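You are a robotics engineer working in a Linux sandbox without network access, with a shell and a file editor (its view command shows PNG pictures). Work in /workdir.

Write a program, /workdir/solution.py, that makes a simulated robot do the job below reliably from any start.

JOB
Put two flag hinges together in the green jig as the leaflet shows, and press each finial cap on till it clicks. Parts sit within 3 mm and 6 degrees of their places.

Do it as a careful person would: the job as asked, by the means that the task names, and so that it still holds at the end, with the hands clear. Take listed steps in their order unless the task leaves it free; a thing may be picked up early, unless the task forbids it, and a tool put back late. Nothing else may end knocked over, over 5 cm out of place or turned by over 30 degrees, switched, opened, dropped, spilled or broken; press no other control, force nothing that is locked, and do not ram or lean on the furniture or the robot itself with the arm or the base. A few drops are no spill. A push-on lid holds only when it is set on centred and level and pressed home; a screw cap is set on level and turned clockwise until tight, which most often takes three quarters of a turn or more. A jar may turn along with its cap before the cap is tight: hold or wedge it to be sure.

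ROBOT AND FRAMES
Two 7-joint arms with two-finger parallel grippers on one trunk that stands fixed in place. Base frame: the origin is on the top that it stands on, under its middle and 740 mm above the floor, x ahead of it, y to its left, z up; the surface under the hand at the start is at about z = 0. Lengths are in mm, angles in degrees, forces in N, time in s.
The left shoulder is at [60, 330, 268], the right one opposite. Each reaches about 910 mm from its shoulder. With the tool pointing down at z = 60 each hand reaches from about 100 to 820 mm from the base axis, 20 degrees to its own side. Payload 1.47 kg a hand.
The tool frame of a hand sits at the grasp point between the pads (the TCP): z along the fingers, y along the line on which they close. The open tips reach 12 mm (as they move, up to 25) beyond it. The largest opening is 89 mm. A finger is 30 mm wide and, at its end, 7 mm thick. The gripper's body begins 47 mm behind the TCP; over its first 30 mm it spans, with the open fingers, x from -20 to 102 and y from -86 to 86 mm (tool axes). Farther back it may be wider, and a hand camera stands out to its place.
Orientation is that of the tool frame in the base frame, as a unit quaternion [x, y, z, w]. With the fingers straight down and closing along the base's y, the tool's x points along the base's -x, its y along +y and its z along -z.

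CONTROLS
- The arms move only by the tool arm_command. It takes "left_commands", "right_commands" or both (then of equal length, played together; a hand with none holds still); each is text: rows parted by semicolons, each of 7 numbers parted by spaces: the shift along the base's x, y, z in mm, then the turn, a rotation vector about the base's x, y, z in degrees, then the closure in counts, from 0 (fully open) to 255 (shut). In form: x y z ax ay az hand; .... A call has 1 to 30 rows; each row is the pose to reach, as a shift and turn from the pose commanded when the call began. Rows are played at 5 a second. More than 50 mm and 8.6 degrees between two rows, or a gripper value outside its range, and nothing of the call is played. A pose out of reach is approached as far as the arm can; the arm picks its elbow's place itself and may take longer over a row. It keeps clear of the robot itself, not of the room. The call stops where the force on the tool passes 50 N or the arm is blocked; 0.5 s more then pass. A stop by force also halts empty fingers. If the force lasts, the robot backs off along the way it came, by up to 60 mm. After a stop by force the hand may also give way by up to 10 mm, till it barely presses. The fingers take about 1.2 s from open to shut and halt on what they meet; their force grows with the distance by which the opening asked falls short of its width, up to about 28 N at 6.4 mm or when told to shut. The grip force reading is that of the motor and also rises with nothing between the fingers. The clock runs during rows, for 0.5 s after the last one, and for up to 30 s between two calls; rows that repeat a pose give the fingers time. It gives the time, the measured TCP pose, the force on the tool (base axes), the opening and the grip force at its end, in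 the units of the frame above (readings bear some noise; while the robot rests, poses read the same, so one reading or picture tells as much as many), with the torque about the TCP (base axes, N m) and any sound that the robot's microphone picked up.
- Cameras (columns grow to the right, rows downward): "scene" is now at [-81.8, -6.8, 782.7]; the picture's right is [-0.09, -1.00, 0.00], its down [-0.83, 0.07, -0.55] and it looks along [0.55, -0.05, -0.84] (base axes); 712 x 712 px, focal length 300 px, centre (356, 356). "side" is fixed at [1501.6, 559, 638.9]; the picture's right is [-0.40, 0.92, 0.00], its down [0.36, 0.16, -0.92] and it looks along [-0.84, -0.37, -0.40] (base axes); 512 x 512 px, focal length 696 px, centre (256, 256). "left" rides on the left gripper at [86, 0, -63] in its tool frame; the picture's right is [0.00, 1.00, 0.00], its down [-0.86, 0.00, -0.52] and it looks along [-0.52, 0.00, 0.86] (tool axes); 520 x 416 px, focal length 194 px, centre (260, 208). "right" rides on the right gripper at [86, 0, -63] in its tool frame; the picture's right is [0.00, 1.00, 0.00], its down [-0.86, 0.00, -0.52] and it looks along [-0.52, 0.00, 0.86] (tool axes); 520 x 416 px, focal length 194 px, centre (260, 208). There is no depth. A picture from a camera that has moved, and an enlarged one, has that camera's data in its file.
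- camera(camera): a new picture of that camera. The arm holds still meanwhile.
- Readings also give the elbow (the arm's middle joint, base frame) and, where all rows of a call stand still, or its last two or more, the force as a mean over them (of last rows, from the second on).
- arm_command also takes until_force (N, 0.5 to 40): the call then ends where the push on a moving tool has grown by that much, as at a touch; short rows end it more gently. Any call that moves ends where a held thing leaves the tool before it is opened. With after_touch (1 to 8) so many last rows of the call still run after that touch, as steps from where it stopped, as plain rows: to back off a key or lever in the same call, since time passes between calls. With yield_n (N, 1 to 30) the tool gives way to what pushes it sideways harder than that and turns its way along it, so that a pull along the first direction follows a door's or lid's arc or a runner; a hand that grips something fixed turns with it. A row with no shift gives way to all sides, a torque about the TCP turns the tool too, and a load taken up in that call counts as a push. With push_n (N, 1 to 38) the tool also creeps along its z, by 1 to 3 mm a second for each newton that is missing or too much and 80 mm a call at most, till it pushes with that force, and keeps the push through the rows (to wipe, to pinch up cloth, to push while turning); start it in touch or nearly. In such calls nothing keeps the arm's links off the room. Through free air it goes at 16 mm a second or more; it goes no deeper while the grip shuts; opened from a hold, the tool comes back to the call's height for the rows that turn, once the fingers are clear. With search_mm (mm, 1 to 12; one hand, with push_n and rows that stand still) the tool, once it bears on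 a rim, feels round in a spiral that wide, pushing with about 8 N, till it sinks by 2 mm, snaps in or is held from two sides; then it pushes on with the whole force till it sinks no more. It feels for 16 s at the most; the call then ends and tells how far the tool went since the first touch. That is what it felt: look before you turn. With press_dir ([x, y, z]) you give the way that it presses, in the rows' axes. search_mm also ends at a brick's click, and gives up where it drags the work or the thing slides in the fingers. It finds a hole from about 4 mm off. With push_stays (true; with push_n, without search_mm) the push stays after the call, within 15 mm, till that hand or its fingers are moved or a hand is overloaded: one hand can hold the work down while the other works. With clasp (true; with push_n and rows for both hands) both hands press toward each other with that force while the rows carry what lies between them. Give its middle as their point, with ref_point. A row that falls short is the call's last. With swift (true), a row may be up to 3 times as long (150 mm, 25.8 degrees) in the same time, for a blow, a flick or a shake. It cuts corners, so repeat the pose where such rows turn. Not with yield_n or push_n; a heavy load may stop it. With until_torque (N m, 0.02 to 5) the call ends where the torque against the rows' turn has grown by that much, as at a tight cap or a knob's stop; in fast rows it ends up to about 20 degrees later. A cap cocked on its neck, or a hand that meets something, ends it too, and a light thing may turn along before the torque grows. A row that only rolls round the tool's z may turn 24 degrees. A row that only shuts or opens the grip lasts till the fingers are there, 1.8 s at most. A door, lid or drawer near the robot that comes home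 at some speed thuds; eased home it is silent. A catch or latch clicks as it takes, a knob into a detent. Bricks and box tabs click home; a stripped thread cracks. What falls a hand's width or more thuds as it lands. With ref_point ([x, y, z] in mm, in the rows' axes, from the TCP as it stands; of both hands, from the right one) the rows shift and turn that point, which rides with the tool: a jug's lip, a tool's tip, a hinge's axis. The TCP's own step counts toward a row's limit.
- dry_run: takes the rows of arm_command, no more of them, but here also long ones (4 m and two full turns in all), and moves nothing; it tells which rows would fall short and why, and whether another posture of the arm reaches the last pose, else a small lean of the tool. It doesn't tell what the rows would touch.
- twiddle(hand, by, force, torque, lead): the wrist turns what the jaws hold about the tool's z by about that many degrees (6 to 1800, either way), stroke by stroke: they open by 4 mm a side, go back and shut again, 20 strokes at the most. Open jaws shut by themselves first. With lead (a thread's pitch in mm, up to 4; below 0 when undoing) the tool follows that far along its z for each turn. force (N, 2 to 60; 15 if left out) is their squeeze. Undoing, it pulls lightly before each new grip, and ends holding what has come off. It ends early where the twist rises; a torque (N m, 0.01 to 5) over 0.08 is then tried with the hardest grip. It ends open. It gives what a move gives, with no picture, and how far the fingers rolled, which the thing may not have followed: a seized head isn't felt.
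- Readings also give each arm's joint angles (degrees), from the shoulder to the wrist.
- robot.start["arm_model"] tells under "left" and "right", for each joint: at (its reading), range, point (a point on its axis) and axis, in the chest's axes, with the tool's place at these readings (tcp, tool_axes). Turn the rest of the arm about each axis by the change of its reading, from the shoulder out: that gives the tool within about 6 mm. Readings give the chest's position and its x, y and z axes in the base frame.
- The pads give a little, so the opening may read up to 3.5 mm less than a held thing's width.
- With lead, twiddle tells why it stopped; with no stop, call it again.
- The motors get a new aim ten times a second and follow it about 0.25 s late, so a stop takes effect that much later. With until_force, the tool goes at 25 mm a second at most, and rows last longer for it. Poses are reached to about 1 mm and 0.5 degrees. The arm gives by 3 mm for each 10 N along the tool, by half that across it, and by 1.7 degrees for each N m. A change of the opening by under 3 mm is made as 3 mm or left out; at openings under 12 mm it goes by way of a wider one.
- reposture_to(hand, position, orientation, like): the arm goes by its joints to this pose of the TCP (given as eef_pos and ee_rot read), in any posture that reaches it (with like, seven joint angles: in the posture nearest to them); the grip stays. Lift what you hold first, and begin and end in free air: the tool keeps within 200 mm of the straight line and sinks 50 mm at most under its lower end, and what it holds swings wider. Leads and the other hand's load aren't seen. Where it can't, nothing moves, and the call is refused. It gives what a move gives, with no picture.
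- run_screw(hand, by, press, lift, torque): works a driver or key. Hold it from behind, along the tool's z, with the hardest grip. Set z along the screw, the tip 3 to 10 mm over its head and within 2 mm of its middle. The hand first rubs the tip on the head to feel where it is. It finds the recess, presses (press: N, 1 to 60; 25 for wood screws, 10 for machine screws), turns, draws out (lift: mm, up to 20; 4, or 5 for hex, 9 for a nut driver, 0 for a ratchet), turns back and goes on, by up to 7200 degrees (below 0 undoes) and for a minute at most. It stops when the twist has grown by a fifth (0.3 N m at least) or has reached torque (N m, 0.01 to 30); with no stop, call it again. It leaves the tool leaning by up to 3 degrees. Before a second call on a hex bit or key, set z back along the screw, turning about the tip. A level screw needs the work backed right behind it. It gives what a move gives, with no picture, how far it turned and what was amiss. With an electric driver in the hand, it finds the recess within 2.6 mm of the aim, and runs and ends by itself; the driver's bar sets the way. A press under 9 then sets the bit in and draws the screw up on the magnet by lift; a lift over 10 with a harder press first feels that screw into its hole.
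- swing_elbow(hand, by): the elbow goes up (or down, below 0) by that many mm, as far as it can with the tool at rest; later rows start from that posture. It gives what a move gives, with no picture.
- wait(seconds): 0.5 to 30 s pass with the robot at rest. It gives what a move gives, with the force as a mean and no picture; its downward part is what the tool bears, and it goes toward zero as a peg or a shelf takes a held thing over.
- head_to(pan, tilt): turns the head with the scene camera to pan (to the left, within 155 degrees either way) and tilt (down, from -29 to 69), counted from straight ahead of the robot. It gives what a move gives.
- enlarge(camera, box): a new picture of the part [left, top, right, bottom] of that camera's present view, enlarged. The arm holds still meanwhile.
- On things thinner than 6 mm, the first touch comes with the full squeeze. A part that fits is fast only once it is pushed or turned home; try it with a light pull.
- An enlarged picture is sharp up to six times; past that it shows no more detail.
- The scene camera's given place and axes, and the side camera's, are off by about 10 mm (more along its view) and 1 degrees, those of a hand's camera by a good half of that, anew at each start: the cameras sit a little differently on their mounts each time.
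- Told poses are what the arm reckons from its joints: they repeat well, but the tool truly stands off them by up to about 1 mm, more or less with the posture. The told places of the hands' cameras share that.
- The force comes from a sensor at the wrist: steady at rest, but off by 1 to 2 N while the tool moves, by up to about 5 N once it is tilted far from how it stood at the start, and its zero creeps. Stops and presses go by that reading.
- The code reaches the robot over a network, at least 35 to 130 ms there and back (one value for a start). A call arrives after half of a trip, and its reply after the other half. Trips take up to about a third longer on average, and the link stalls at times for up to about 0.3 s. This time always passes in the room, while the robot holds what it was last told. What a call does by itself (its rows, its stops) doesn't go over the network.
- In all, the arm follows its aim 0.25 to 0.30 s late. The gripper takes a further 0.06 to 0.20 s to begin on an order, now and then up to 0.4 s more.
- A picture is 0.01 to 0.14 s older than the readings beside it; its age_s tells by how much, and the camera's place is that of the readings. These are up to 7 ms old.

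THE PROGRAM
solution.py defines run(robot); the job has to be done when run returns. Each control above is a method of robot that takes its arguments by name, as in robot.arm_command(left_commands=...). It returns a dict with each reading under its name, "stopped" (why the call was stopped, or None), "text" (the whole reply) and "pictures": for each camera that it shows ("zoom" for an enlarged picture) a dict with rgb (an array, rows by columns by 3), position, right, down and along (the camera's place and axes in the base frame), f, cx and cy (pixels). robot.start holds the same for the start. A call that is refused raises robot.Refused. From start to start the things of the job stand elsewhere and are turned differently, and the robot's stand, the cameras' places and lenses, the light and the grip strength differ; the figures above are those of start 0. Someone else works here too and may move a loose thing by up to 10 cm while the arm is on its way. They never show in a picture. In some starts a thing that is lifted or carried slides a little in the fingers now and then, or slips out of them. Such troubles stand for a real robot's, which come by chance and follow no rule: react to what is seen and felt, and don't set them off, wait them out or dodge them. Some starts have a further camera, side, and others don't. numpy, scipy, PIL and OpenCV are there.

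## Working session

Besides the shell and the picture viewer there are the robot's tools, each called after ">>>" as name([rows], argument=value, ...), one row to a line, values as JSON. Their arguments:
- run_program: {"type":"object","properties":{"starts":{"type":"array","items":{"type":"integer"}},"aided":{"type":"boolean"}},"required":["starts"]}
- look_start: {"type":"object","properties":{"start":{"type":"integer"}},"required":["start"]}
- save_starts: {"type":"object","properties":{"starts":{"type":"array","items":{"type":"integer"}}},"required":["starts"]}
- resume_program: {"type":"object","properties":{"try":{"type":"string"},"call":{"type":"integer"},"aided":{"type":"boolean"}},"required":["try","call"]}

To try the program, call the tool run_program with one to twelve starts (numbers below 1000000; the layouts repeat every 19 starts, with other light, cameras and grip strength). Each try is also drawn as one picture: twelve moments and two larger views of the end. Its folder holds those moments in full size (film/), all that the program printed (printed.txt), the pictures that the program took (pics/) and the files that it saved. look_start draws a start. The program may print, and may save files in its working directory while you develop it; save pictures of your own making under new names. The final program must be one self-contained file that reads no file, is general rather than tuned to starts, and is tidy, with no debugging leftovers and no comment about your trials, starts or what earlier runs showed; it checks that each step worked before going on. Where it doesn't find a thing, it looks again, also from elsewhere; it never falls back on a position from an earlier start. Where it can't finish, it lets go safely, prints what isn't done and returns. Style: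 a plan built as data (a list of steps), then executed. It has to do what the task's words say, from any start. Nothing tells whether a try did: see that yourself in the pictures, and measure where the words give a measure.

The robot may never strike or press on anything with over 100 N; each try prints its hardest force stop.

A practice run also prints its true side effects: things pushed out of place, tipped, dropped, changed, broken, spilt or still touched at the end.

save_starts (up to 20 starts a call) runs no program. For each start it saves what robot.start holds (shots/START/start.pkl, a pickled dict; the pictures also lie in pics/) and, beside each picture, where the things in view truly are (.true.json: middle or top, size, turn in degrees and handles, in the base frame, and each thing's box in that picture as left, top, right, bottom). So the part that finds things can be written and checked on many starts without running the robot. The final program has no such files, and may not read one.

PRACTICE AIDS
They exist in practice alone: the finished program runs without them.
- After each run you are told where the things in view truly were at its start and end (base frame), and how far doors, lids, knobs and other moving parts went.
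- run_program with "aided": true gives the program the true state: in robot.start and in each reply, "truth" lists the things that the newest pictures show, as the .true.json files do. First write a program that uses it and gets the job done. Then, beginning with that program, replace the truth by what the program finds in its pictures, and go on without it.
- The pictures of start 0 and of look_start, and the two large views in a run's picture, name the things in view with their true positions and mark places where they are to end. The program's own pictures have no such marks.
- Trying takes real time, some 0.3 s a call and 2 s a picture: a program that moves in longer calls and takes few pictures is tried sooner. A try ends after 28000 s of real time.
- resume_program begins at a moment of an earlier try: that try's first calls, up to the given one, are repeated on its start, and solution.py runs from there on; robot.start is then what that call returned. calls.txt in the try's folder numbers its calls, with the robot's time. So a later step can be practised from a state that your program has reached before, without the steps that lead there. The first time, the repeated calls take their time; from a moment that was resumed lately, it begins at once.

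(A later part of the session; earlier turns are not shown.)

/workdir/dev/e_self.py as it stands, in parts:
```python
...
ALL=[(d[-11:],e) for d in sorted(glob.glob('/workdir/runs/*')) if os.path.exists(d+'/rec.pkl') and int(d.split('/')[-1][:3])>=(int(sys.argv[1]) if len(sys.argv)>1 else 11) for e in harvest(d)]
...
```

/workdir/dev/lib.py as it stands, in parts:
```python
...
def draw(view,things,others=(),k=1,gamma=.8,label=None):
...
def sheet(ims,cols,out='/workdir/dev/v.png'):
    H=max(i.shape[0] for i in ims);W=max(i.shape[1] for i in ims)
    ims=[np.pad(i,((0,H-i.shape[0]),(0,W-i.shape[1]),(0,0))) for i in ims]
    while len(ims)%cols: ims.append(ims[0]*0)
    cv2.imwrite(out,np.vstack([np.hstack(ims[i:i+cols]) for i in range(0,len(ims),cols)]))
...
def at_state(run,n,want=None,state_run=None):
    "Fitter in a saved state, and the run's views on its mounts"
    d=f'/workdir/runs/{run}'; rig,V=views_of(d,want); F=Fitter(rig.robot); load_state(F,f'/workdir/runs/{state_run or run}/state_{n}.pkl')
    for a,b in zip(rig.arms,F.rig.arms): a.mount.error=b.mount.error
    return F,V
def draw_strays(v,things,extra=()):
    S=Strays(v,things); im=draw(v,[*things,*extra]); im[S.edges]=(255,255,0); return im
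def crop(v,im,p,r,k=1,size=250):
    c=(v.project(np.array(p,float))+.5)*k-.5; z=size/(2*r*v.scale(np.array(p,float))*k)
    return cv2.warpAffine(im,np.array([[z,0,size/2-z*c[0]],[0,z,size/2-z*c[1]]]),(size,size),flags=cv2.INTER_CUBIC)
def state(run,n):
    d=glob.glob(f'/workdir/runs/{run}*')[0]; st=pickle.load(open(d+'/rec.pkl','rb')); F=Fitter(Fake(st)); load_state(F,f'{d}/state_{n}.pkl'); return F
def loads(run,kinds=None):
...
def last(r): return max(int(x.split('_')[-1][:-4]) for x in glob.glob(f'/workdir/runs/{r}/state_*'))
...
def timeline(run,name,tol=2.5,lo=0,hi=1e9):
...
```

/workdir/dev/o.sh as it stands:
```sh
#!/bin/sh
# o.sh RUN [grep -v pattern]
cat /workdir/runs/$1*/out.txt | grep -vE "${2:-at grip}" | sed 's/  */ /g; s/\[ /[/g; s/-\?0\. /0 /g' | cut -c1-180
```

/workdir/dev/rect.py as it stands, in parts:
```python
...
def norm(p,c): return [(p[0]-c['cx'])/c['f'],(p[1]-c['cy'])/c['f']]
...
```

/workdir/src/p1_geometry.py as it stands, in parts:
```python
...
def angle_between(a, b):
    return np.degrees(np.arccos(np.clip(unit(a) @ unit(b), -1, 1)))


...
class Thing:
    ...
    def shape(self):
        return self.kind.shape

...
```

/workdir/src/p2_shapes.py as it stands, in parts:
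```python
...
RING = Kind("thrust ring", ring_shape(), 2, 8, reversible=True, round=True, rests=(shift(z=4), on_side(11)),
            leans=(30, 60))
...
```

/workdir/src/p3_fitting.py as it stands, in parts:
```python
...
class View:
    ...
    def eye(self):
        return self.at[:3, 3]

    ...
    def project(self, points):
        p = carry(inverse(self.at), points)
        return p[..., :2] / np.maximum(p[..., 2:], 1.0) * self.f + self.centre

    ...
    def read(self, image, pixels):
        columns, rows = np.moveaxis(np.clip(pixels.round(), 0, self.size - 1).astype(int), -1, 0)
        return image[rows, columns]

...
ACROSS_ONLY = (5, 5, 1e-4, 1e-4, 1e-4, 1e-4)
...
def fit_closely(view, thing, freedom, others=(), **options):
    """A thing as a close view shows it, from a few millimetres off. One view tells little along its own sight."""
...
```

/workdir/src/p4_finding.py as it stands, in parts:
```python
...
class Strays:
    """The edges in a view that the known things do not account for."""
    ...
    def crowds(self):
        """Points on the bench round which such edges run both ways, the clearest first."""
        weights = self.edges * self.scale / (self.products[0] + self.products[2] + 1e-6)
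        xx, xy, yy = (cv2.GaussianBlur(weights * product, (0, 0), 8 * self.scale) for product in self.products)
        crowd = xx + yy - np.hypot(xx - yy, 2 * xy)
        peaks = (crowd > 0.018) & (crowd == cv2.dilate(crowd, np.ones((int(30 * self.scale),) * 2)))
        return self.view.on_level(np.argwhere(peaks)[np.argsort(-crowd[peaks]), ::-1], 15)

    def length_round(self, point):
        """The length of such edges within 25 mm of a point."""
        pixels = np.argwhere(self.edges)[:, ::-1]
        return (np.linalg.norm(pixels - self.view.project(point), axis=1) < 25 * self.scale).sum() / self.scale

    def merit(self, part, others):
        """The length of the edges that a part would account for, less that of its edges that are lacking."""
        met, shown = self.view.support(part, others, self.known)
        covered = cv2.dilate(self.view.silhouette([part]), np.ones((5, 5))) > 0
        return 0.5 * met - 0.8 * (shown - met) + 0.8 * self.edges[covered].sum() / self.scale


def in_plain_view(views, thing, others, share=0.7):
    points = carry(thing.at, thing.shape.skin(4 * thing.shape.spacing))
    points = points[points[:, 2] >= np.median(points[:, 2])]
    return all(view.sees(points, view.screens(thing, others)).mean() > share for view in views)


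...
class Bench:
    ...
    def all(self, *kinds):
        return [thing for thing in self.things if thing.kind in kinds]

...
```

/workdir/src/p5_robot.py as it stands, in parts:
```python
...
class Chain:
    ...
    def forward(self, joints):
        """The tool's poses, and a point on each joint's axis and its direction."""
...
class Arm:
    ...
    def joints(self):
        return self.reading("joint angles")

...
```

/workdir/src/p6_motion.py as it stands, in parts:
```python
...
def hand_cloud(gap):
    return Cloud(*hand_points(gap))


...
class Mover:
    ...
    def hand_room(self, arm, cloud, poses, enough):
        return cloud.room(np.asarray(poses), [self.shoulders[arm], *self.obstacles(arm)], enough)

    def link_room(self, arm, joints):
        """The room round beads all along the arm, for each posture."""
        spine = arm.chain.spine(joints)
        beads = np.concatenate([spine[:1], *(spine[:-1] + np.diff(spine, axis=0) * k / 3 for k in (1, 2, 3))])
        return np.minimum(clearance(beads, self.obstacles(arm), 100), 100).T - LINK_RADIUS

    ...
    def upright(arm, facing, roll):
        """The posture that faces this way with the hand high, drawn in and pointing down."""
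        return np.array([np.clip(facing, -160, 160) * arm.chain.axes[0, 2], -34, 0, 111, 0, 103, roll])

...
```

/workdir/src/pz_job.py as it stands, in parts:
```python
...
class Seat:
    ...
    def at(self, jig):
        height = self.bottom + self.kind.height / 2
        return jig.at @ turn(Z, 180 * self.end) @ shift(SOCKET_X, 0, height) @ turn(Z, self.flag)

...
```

```bash
cd /workdir && cat > dev/e_x.py <<'E'
__name__='x'; import sys; sys.argv=['x','28']
exec(open('/workdir/dev/e_self.py').read())
E=[e for d,e in ALL if d.endswith('start12') and e['h']=='left' and e['name']=='reposture_to']
for e in E[-7:]: print(e['n'],np.round(e['like']),e['q'] is not None)
F=state('028_start12',last('028_start12')); L,R=F.rig.arms; M=F.mover
print(M.link_room(L,L.joints[None]).min(),M.hand_room(L,hand_cloud(14),L.at[None],100))
for f in range(-160,-40,10):
    q=M.upright(L,f,67)[None]; r=M.link_room(L,q); print(f,r.min().round(),r.argmin(),M.hand_room(L,hand_cloud(14),L.chain.forward(q)[0],100).round(),end=' | ')
E
python3 dev/e_x.py;  sh dev/o.sh 028_start12 "at grip|\| off" | head -20; cat runs/028_start12/cmds.txt | grep -c enlarge
```

```text
220 [ 55.   2.  -0. 105.  26.  67. -91.] True
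221 [ 55.   3.  -0. 110.  28.  61. -93.] True
223 [ 86. -26.   0. 148. -31.  30. -29.] True
225 [106. -70.   1. 149. -18.  81.  17.] True
226 [143. -66.   5. 138.  13.  80. -16.] True
227 [157. -47.   0. 142.  -3.  77.  22.] True
229 [152.  33.  -0.  61.   2. 116.  66.] True
32.90045775590676 [100.]
-160 33.0 0 [99.] | -150 33.0 0 [59.] | -140 -3.0 38 [16.] | -130 -34.0 38 [6.] | -120 -44.0 38 [14.] | -110 -28.0 38 [16.] | -100 7.0 38 [45.] | -90 33.0 0 [69.] | -80 33.0 0 [100.] | -70 33.0 0 [100.] | -60 33.0 0 [100.] | -50 33.0 0 [100.] | == 0 find the jig and set up the cameras 0.0
== 54 find the parts 89.7
 270 examined leaf [493.5 481.5 20 ] tilt 0 s5.7 True
 274 examined cap [417.6 206.6 8.7] tilt 90 s10.2 True
 278 examined cap [180.8 -48.3 8.7] tilt 90 s11.0 True
 284 examined thrust ring [66.9 157.1 11.4] tilt 64 s4.9 True
== 284 make room for the hinges 953.4
jig [335.3 299.8 41. ] tilt 0 s0.6
== 284 put the pin of hinge 1 in its place 953.4
 284 transfer right pin [152.4 193.7 59.5] tilt 0 s0.0 w 10 21 hold [-8.5 0 40.3] tilts 15 15 cost 4.7 to [383. 348. 63.] cpu 862
 289 sight [-0.4 -0.5 0 ] [0 0 0.] 0.84
 291 sight [0.6 0.4 0 ] [0 0 -0.] 0.90
 298 load [0.2 -0.2 1.3] [0.1 1.4 0 ] 0.61 gap 9.5
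 300 sound 0.7417761611970803
 303 load [-0.4 0.1 -0.2] [0 0.1 0 ] 0.65 gap 9.5
 304 aim [0.4 0.8 -0.2] 0.83
 306 lowered 0.2 of 9
 309 check [0.2 0.6 -0.1] [0 -0.2 -0.7] 0.89
== 309 put the pin of hinge 2 in its place 1005.7
 309 transfer right pin [120.6 155.1 59.5] tilt 0 s0.0 w 10 21 hold [0 0 41.] tilts 0 0 cost 2.2 to [287. 252. 64.] cpu 865
146
```

```bash
cd /workdir && cat > dev/e_x.py <<'E'
exec(open('/workdir/dev/lib.py').read())
F,V=at_state('028_start12',284,set(range(54,270))); B=F.bench
ring=min(B.all(RING),key=lambda t:t.at[0,3]); B.things.remove(ring); ims=[]
for n,v in V.items():
    px=v.project(ring.middle)
    if (px>10).all() and (px<v.size-10).all():
        S=Strays(v,B.things); c=S.crowds(); d=np.linalg.norm((c-ring.middle)[:,:2],axis=1) if len(c) else np.array([999])
        s=fit_closely(v,ring,ACROSS_ONLY,B.things)
        print(n,'eye',v.eye.round(),'plain %d'%in_plain_view([v],ring,B.things,.6),'crowd',d.argmin(),d.min().round(),'len %.0f'%S.length_round(ring.middle),'merit %.1f'%(S.merit(s,B.things)/ring.shape.radius))
        ims.append(crop(v,draw_strays(v,B.things),ring.middle,45,size=200))
sheet(ims[:14],7)
E
python3 dev/e_x.py
```

```text
57 eye [330. 300. 486.] plain 1 crowd 2 12.0 len 106 merit 2.2
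69 eye [189. 153. 475.] plain 1 crowd 0 9.0 len 133 merit 4.3
83 eye [ 46.  41. 395.] plain 1 crowd 0 12.0 len 192 merit 6.8
85 eye [229. 115. 394.] plain 1 crowd 2 6.0 len 84 merit 1.4
97 eye [235. 203. 402.] plain 1 crowd 0 9.0 len 122 merit 3.9
99 eye [312.  14. 404.] plain 1 crowd 4 1.0 len 48 merit 1.5
111 eye [-95. 158. 486.] plain 1 crowd 1 3.0 len 59 merit -2.0
114 eye [ 90. -29. 406.] plain 1 crowd 10 6.0 len 62 merit -0.7
124 eye [483. 308. 331.] plain 0 crowd 0 41.0 len 17 merit -0.1
134 eye [404. 303. 331.] plain 0 crowd 9 196.0 len 15 merit 0.3
149 eye [191.  15. 396.] plain 1 crowd 0 6.0 len 91 merit 1.1
152 eye [403.  13. 331.] plain 1 crowd 4 2.0 len 55 merit 0.2
160 eye [ 50. 154. 396.] plain 1 crowd 0 2.0 len 115 merit 3.1
162 eye [202.   5. 330.] plain 1 crowd 6 6.0 len 85 merit 1.7
169 eye [ 44. 656. 332.] plain 0 crowd 10 103.0 len 0 merit 0.0
186 eye [-249.  144.  330.] plain 1 crowd 0 9.0 len 79 merit 0.6
236 eye [334. 298. 475.] plain 1 crowd 0 10.0 len 92 merit 0.0
244 eye [189. 154. 475.] plain 1 crowd 0 2.0 len 137 merit 3.7
264 eye [156. -36. 309.] plain 1 crowd 13 10.0 len 163 merit 7.7
266 eye [116. 175. 452.] plain 1 crowd 0 7.0 len 153 merit 2.4
```

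View /workdir/dev/v.png

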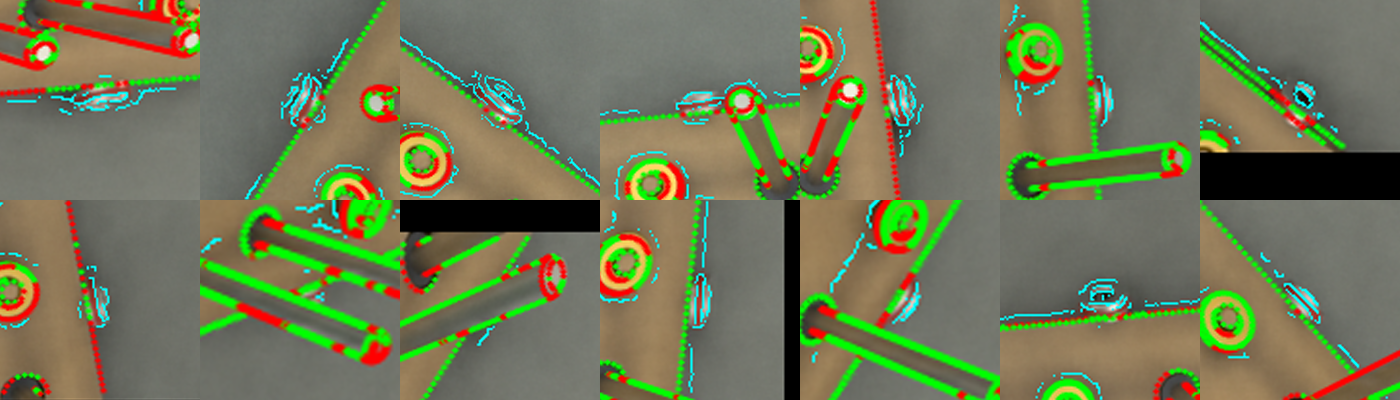

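```bash
cd /workdir && cat > dev/e_x.py <<'E'
exec(open('/workdir/dev/lib.py').read())
ims=[]
for r in ('028_start17','028_start15'):
  for n,v,t,c,x,tool in loads(r,['pin'])[:4]:
    print(n,'believed',t.middle,'true',c,x and x.get('tilt'),'tool tilt',angle_between(tool[:3,2],-Z).round(1), 'bel tilt',angle_between((tool@t.at)[:3,2],Z).round(1))
    if n in(159,166): ims+= [cv2.resize(v.rgb[:,190:330,::-1],None,fx=1.6,fy=1.6),cv2.resize(draw(v,[t])[:,190:330],None,fx=1.6,fy=1.6)]
timeline('028_start17','hinge pin',.9,165,171); timeline('028_start17','hinge pin',.9,200,206)
sheet(ims,4)
E
python3 dev/e_x.py; sed -n '161p;169,170p;201,204p' runs/028_start17/cmds.txt | cut -c1-170; sh dev/o.sh 028_start15 "at grip|\| off|Trying|==" | grep -A12 "transfer.*leaf.*tilt 9" | head -24 | cut -c1-140
```

```text
159 believed [ 0.    0.   40.95] true [-0.71 -0.28 41.6 ] 0 tool tilt 0.4 bel tilt 0.4
164 believed [-0.41  0.02 41.6 ] true [-0.93 -0.03 41.6 ] 0 tool tilt 0.3 bel tilt 0.9
166 believed [ 2.55 -0.08 41.98] true [-1.31  0.36 40.79] 6 tool tilt 6.1 bel tilt 0.2
174 believed [ 2.47 -0.07 41.98] true [ 0.03 -0.4  40.92] 9 tool tilt 6.0 bel tilt 0.2
158 believed [-4.31  0.   40.92] true [-3.87 -0.11 40.95] 0 tool tilt 7.6 bel tilt 0.2
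163 believed [-4.68  0.06 40.84] true [-4.18  0.54 40.7 ] 0 tool tilt 7.5 bel tilt 0.3
187 believed [ 0.    0.   40.95] true [ 0.14 -0.23 41.6 ] 0 tool tilt 0.1 bel tilt 0.1
192 believed [-0.19 -0.03 41.3 ] true [-0.1  -0.15 41.2 ] 0 tool tilt 0.3 bel tilt 0.3
165 repo [487.0, 235.0, 129.0] 65.0 6; 166 enla [487.0, 235.0, 130.0] 65.0 6; 168 arm_ [489.0, 240.0, 85.0] 65.0 6; 169 arm_ [489.0, 239.0, 72.0] 65.0 6; 170 arm_ [491.0, 243.0, 72.0] 66.0 8; 171 arm_ [488.0, 239.0, 80.0] 62.0 8; 
201 arm_ [488.0, 240.0, 80.0] 61.0 9; 202 arm_ [489.0, 241.0, 132.0] 60.0 9; 203 repo [489.0, 242.0, 162.0] 60.0 9; 204 repo [527.0, 102.0, 7.0] 5.0 92; 
161 431.0 arm_ l 19  0.00 0.00 -34.00 0.00 0.00 -0.00 255 {'until_force': 5.0} -> [475.9, 257.6, 114.1] F [0.2, 0.0, 0.6] gap 10.0 28.3  STOP stopped in row 12 (left hand
169 441.8 arm_ l 21  0.00 0.00 -29.00 0.00 0.00 -0.00 255 {'until_force': 5.0} -> [488.2, 236.4, 112.9] F [0.0, -0.3, 0.6] gap 10.0 27.4  STOP stopped in row 10 (left han
170 459.0 arm_ l 1 0.00 0.00 0.00 0.00 0.00 0.00 255 {'push_n': 10, 'search_mm': 4} -> [490.3, 239.1, 112.7] F [-2.1, 1.1, 9.6] gap 10.0 28.0   the left tool went since t
201 535.0 arm_ l 3  -2.23 -3.10 13.39 -0.21 0.05 -1.26 255  -> [487.2, 239.1, 119.1] F [0.3, -0.2, -1.0] gap 9.6 27.5   
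202 536.4 arm_ l 4  1.76 0.34 50.49 0.17 0.25 -0.28 255  -> [489.2, 239.0, 170.3] F [0.1, -0.3, -0.6] gap 9.6 27.8   
203 537.4 repo l 1   -> [489.1, 240.0, 200.5] F [0.4, -0.2, -1.0] gap 9.6 28.0 dq 0  
204 538.7 repo l 1   -> [503.5, 97.0, 202.1] F [-2.3, -4.8, 0.2] gap 0.0 21.4 dq 8 STOP heard: thud stopped (left hand): the held thing left the tool; the commanded pose 
 308 transfer left leaf [336. 458.3 5.8] tilt 90 s13.3 w 64.8 75.8 hold [8. -23.4 11.2] tilts 0 0 cost 36.3 to [306. -113. 9.] cpu 361
 311 sight [-0.1 -0.1 0 ] [0 0 0.] 0.73
 313 sight [0.1 0.1 0 ] [0 0 -0.1] 0.80
 316 skim True 0.042527150972194505 [0.3 0.3 0.3]
 320 TROUBLE the fingers did not close on the leaf
 324 examined leaf [350.5 442.4 14.7] tilt 88 s9.0 True
 324 transfer left leaf [350.5 442.4 14.7] tilt 88 s9.0 w 64.8 75.8 hold [-8. 23.4 22.4] tilts 55 -38 cost 29.3 to [329. -136. 20.] cpu 386
 327 sight [3.2 0.6 -1.5] [0.6 1.3 2.2] 0.35
 329 sight [0.2 -0.7 0.1] [-0.1 -0.5 -1.6] 0.45
 334 TROUBLE the fingers did not close on the leaf
 338 examined leaf [361.1 421.4 16.2] tilt 85 s8.6 True
 338 transfer right leaf [361.1 421.4 16.2] tilt 85 s8.6 w 64.8 75.8 hold [3.8 23.4 19. ] tilts -26 60 cost 31.2 to [306. -113. 20.] cpu 417
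 345 sight [-0.7 -1. -1.5] [-1.6 -1. 1.4] 0.13
--
 350 transfer left leaf [361.9 421.2 5.8] tilt 90 s13.5 w 64.8 75.8 hold [8. -23.4 11.2] tilts 0 0 cost 40.6 to [306. -160 9.] cpu 457
 356 sight [-1. 0.7 0 ] [0 0 -0.4] 0.84
 358 sight [-0.1 0 0 ] [0 0 -0.2] 0.87
 361 skim True -0.2574735512916888 [0.4 0.5 0.5]
 365 TROUBLE the fingers did not close on the leaf
 369 examined leaf [375.6 405.1 18.6] tilt 87 s8.9 True
 369 transfer left leaf [375.6 405.1 18.6] tilt 87 s8.9 w 64.8 75.8 hold [-4.6 23.4 18.1] tilts -34 52 cost 26.5 to [306. -160 20.] cpu 494
 374 sight [0.3 -2.5 -2.1] [-5.9 -3.5 3.3] 0.18
 375 TROUBLE the leaf is not seen where it was
 379 examined leaf [376.9 402.6 8.7] tilt 90 s11.3 True
```

View /workdir/dev/v.png

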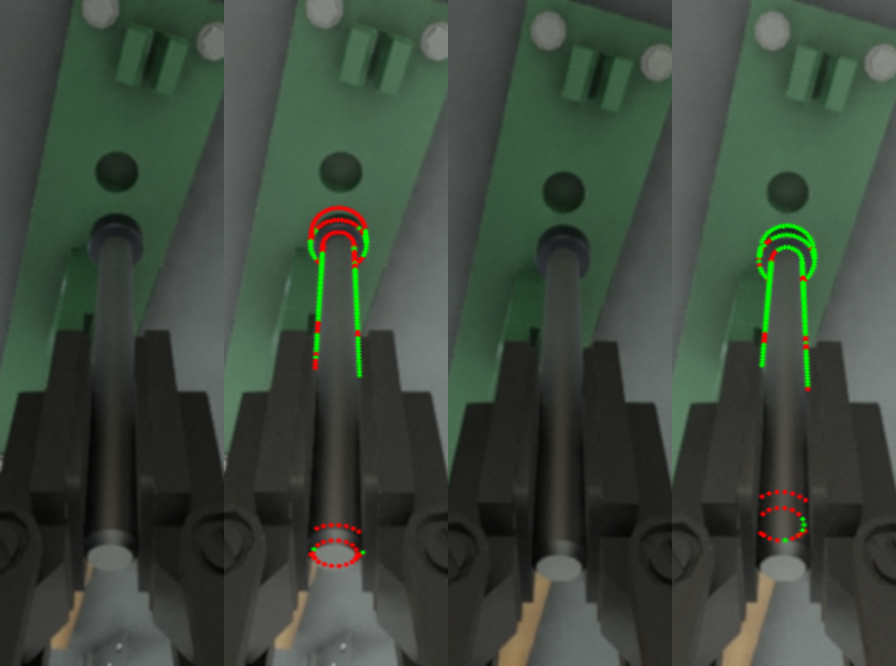

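```bash
cd /workdir; wc -l src/*.py; cat dev/build.sh; ls dev; ls runs | tail -20
```

```text
    12 src/p0_head.py
   336 src/p1_geometry.py
   154 src/p2_shapes.py
   294 src/p3_fitting.py
   359 src/p4_finding.py
   212 src/p5_robot.py
   223 src/p6_motion.py
   151 src/p7_looking.py
   301 src/p8_planning.py
   265 src/p9_handling.py
   264 src/pz_job.py
  2571 total
#!/bin/sh
# build.sh            -> final file;  build.sh dev/t_x.py -> with recorder and that main
cd /workdir
if [ -z "$1" ]; then cat src/p*.py > solution.py; else cat src/p*.py dev/rec.py "$@" > solution.py; fi
python3 -m py_compile solution.py && rm -rf __pycache__ && wc -l solution.py
base.py
build.sh
cal0.pkl
cal1.pkl
cmp.py
e_cap.py
e_dry.py
e_fix.py
e_fix2.py
e_parts.py
e_parts.sh
e_plan.py
e_ref.py
e_self.py
e_surv.py
e_x.py
kin.py
leaflet.png
lib.py
links.py
links.txt
m0.png
m1.png
m2.png
meas1.py
meas2.py
meas3.py
meas4.py
meas5.py
mo.py
mont.py
o.sh
probe_old.py
rec.py
rect.py
s.sh
sub.py
sv.py
t_dry.py
t_job.py
t_open.py
t_press.py
t_ref.py
t_servo.py
t_survey.py
tab.py
v.png
v2.png
026_start3
026_start4
026_start5
026_start6
026_start7
026_start8
027_start10
027_start11
027_start12
027_start5
027_start6
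027_start9
028_start12
028_start13
028_start14
028_start15
028_start16
028_start17
028_start18
029_start0
```

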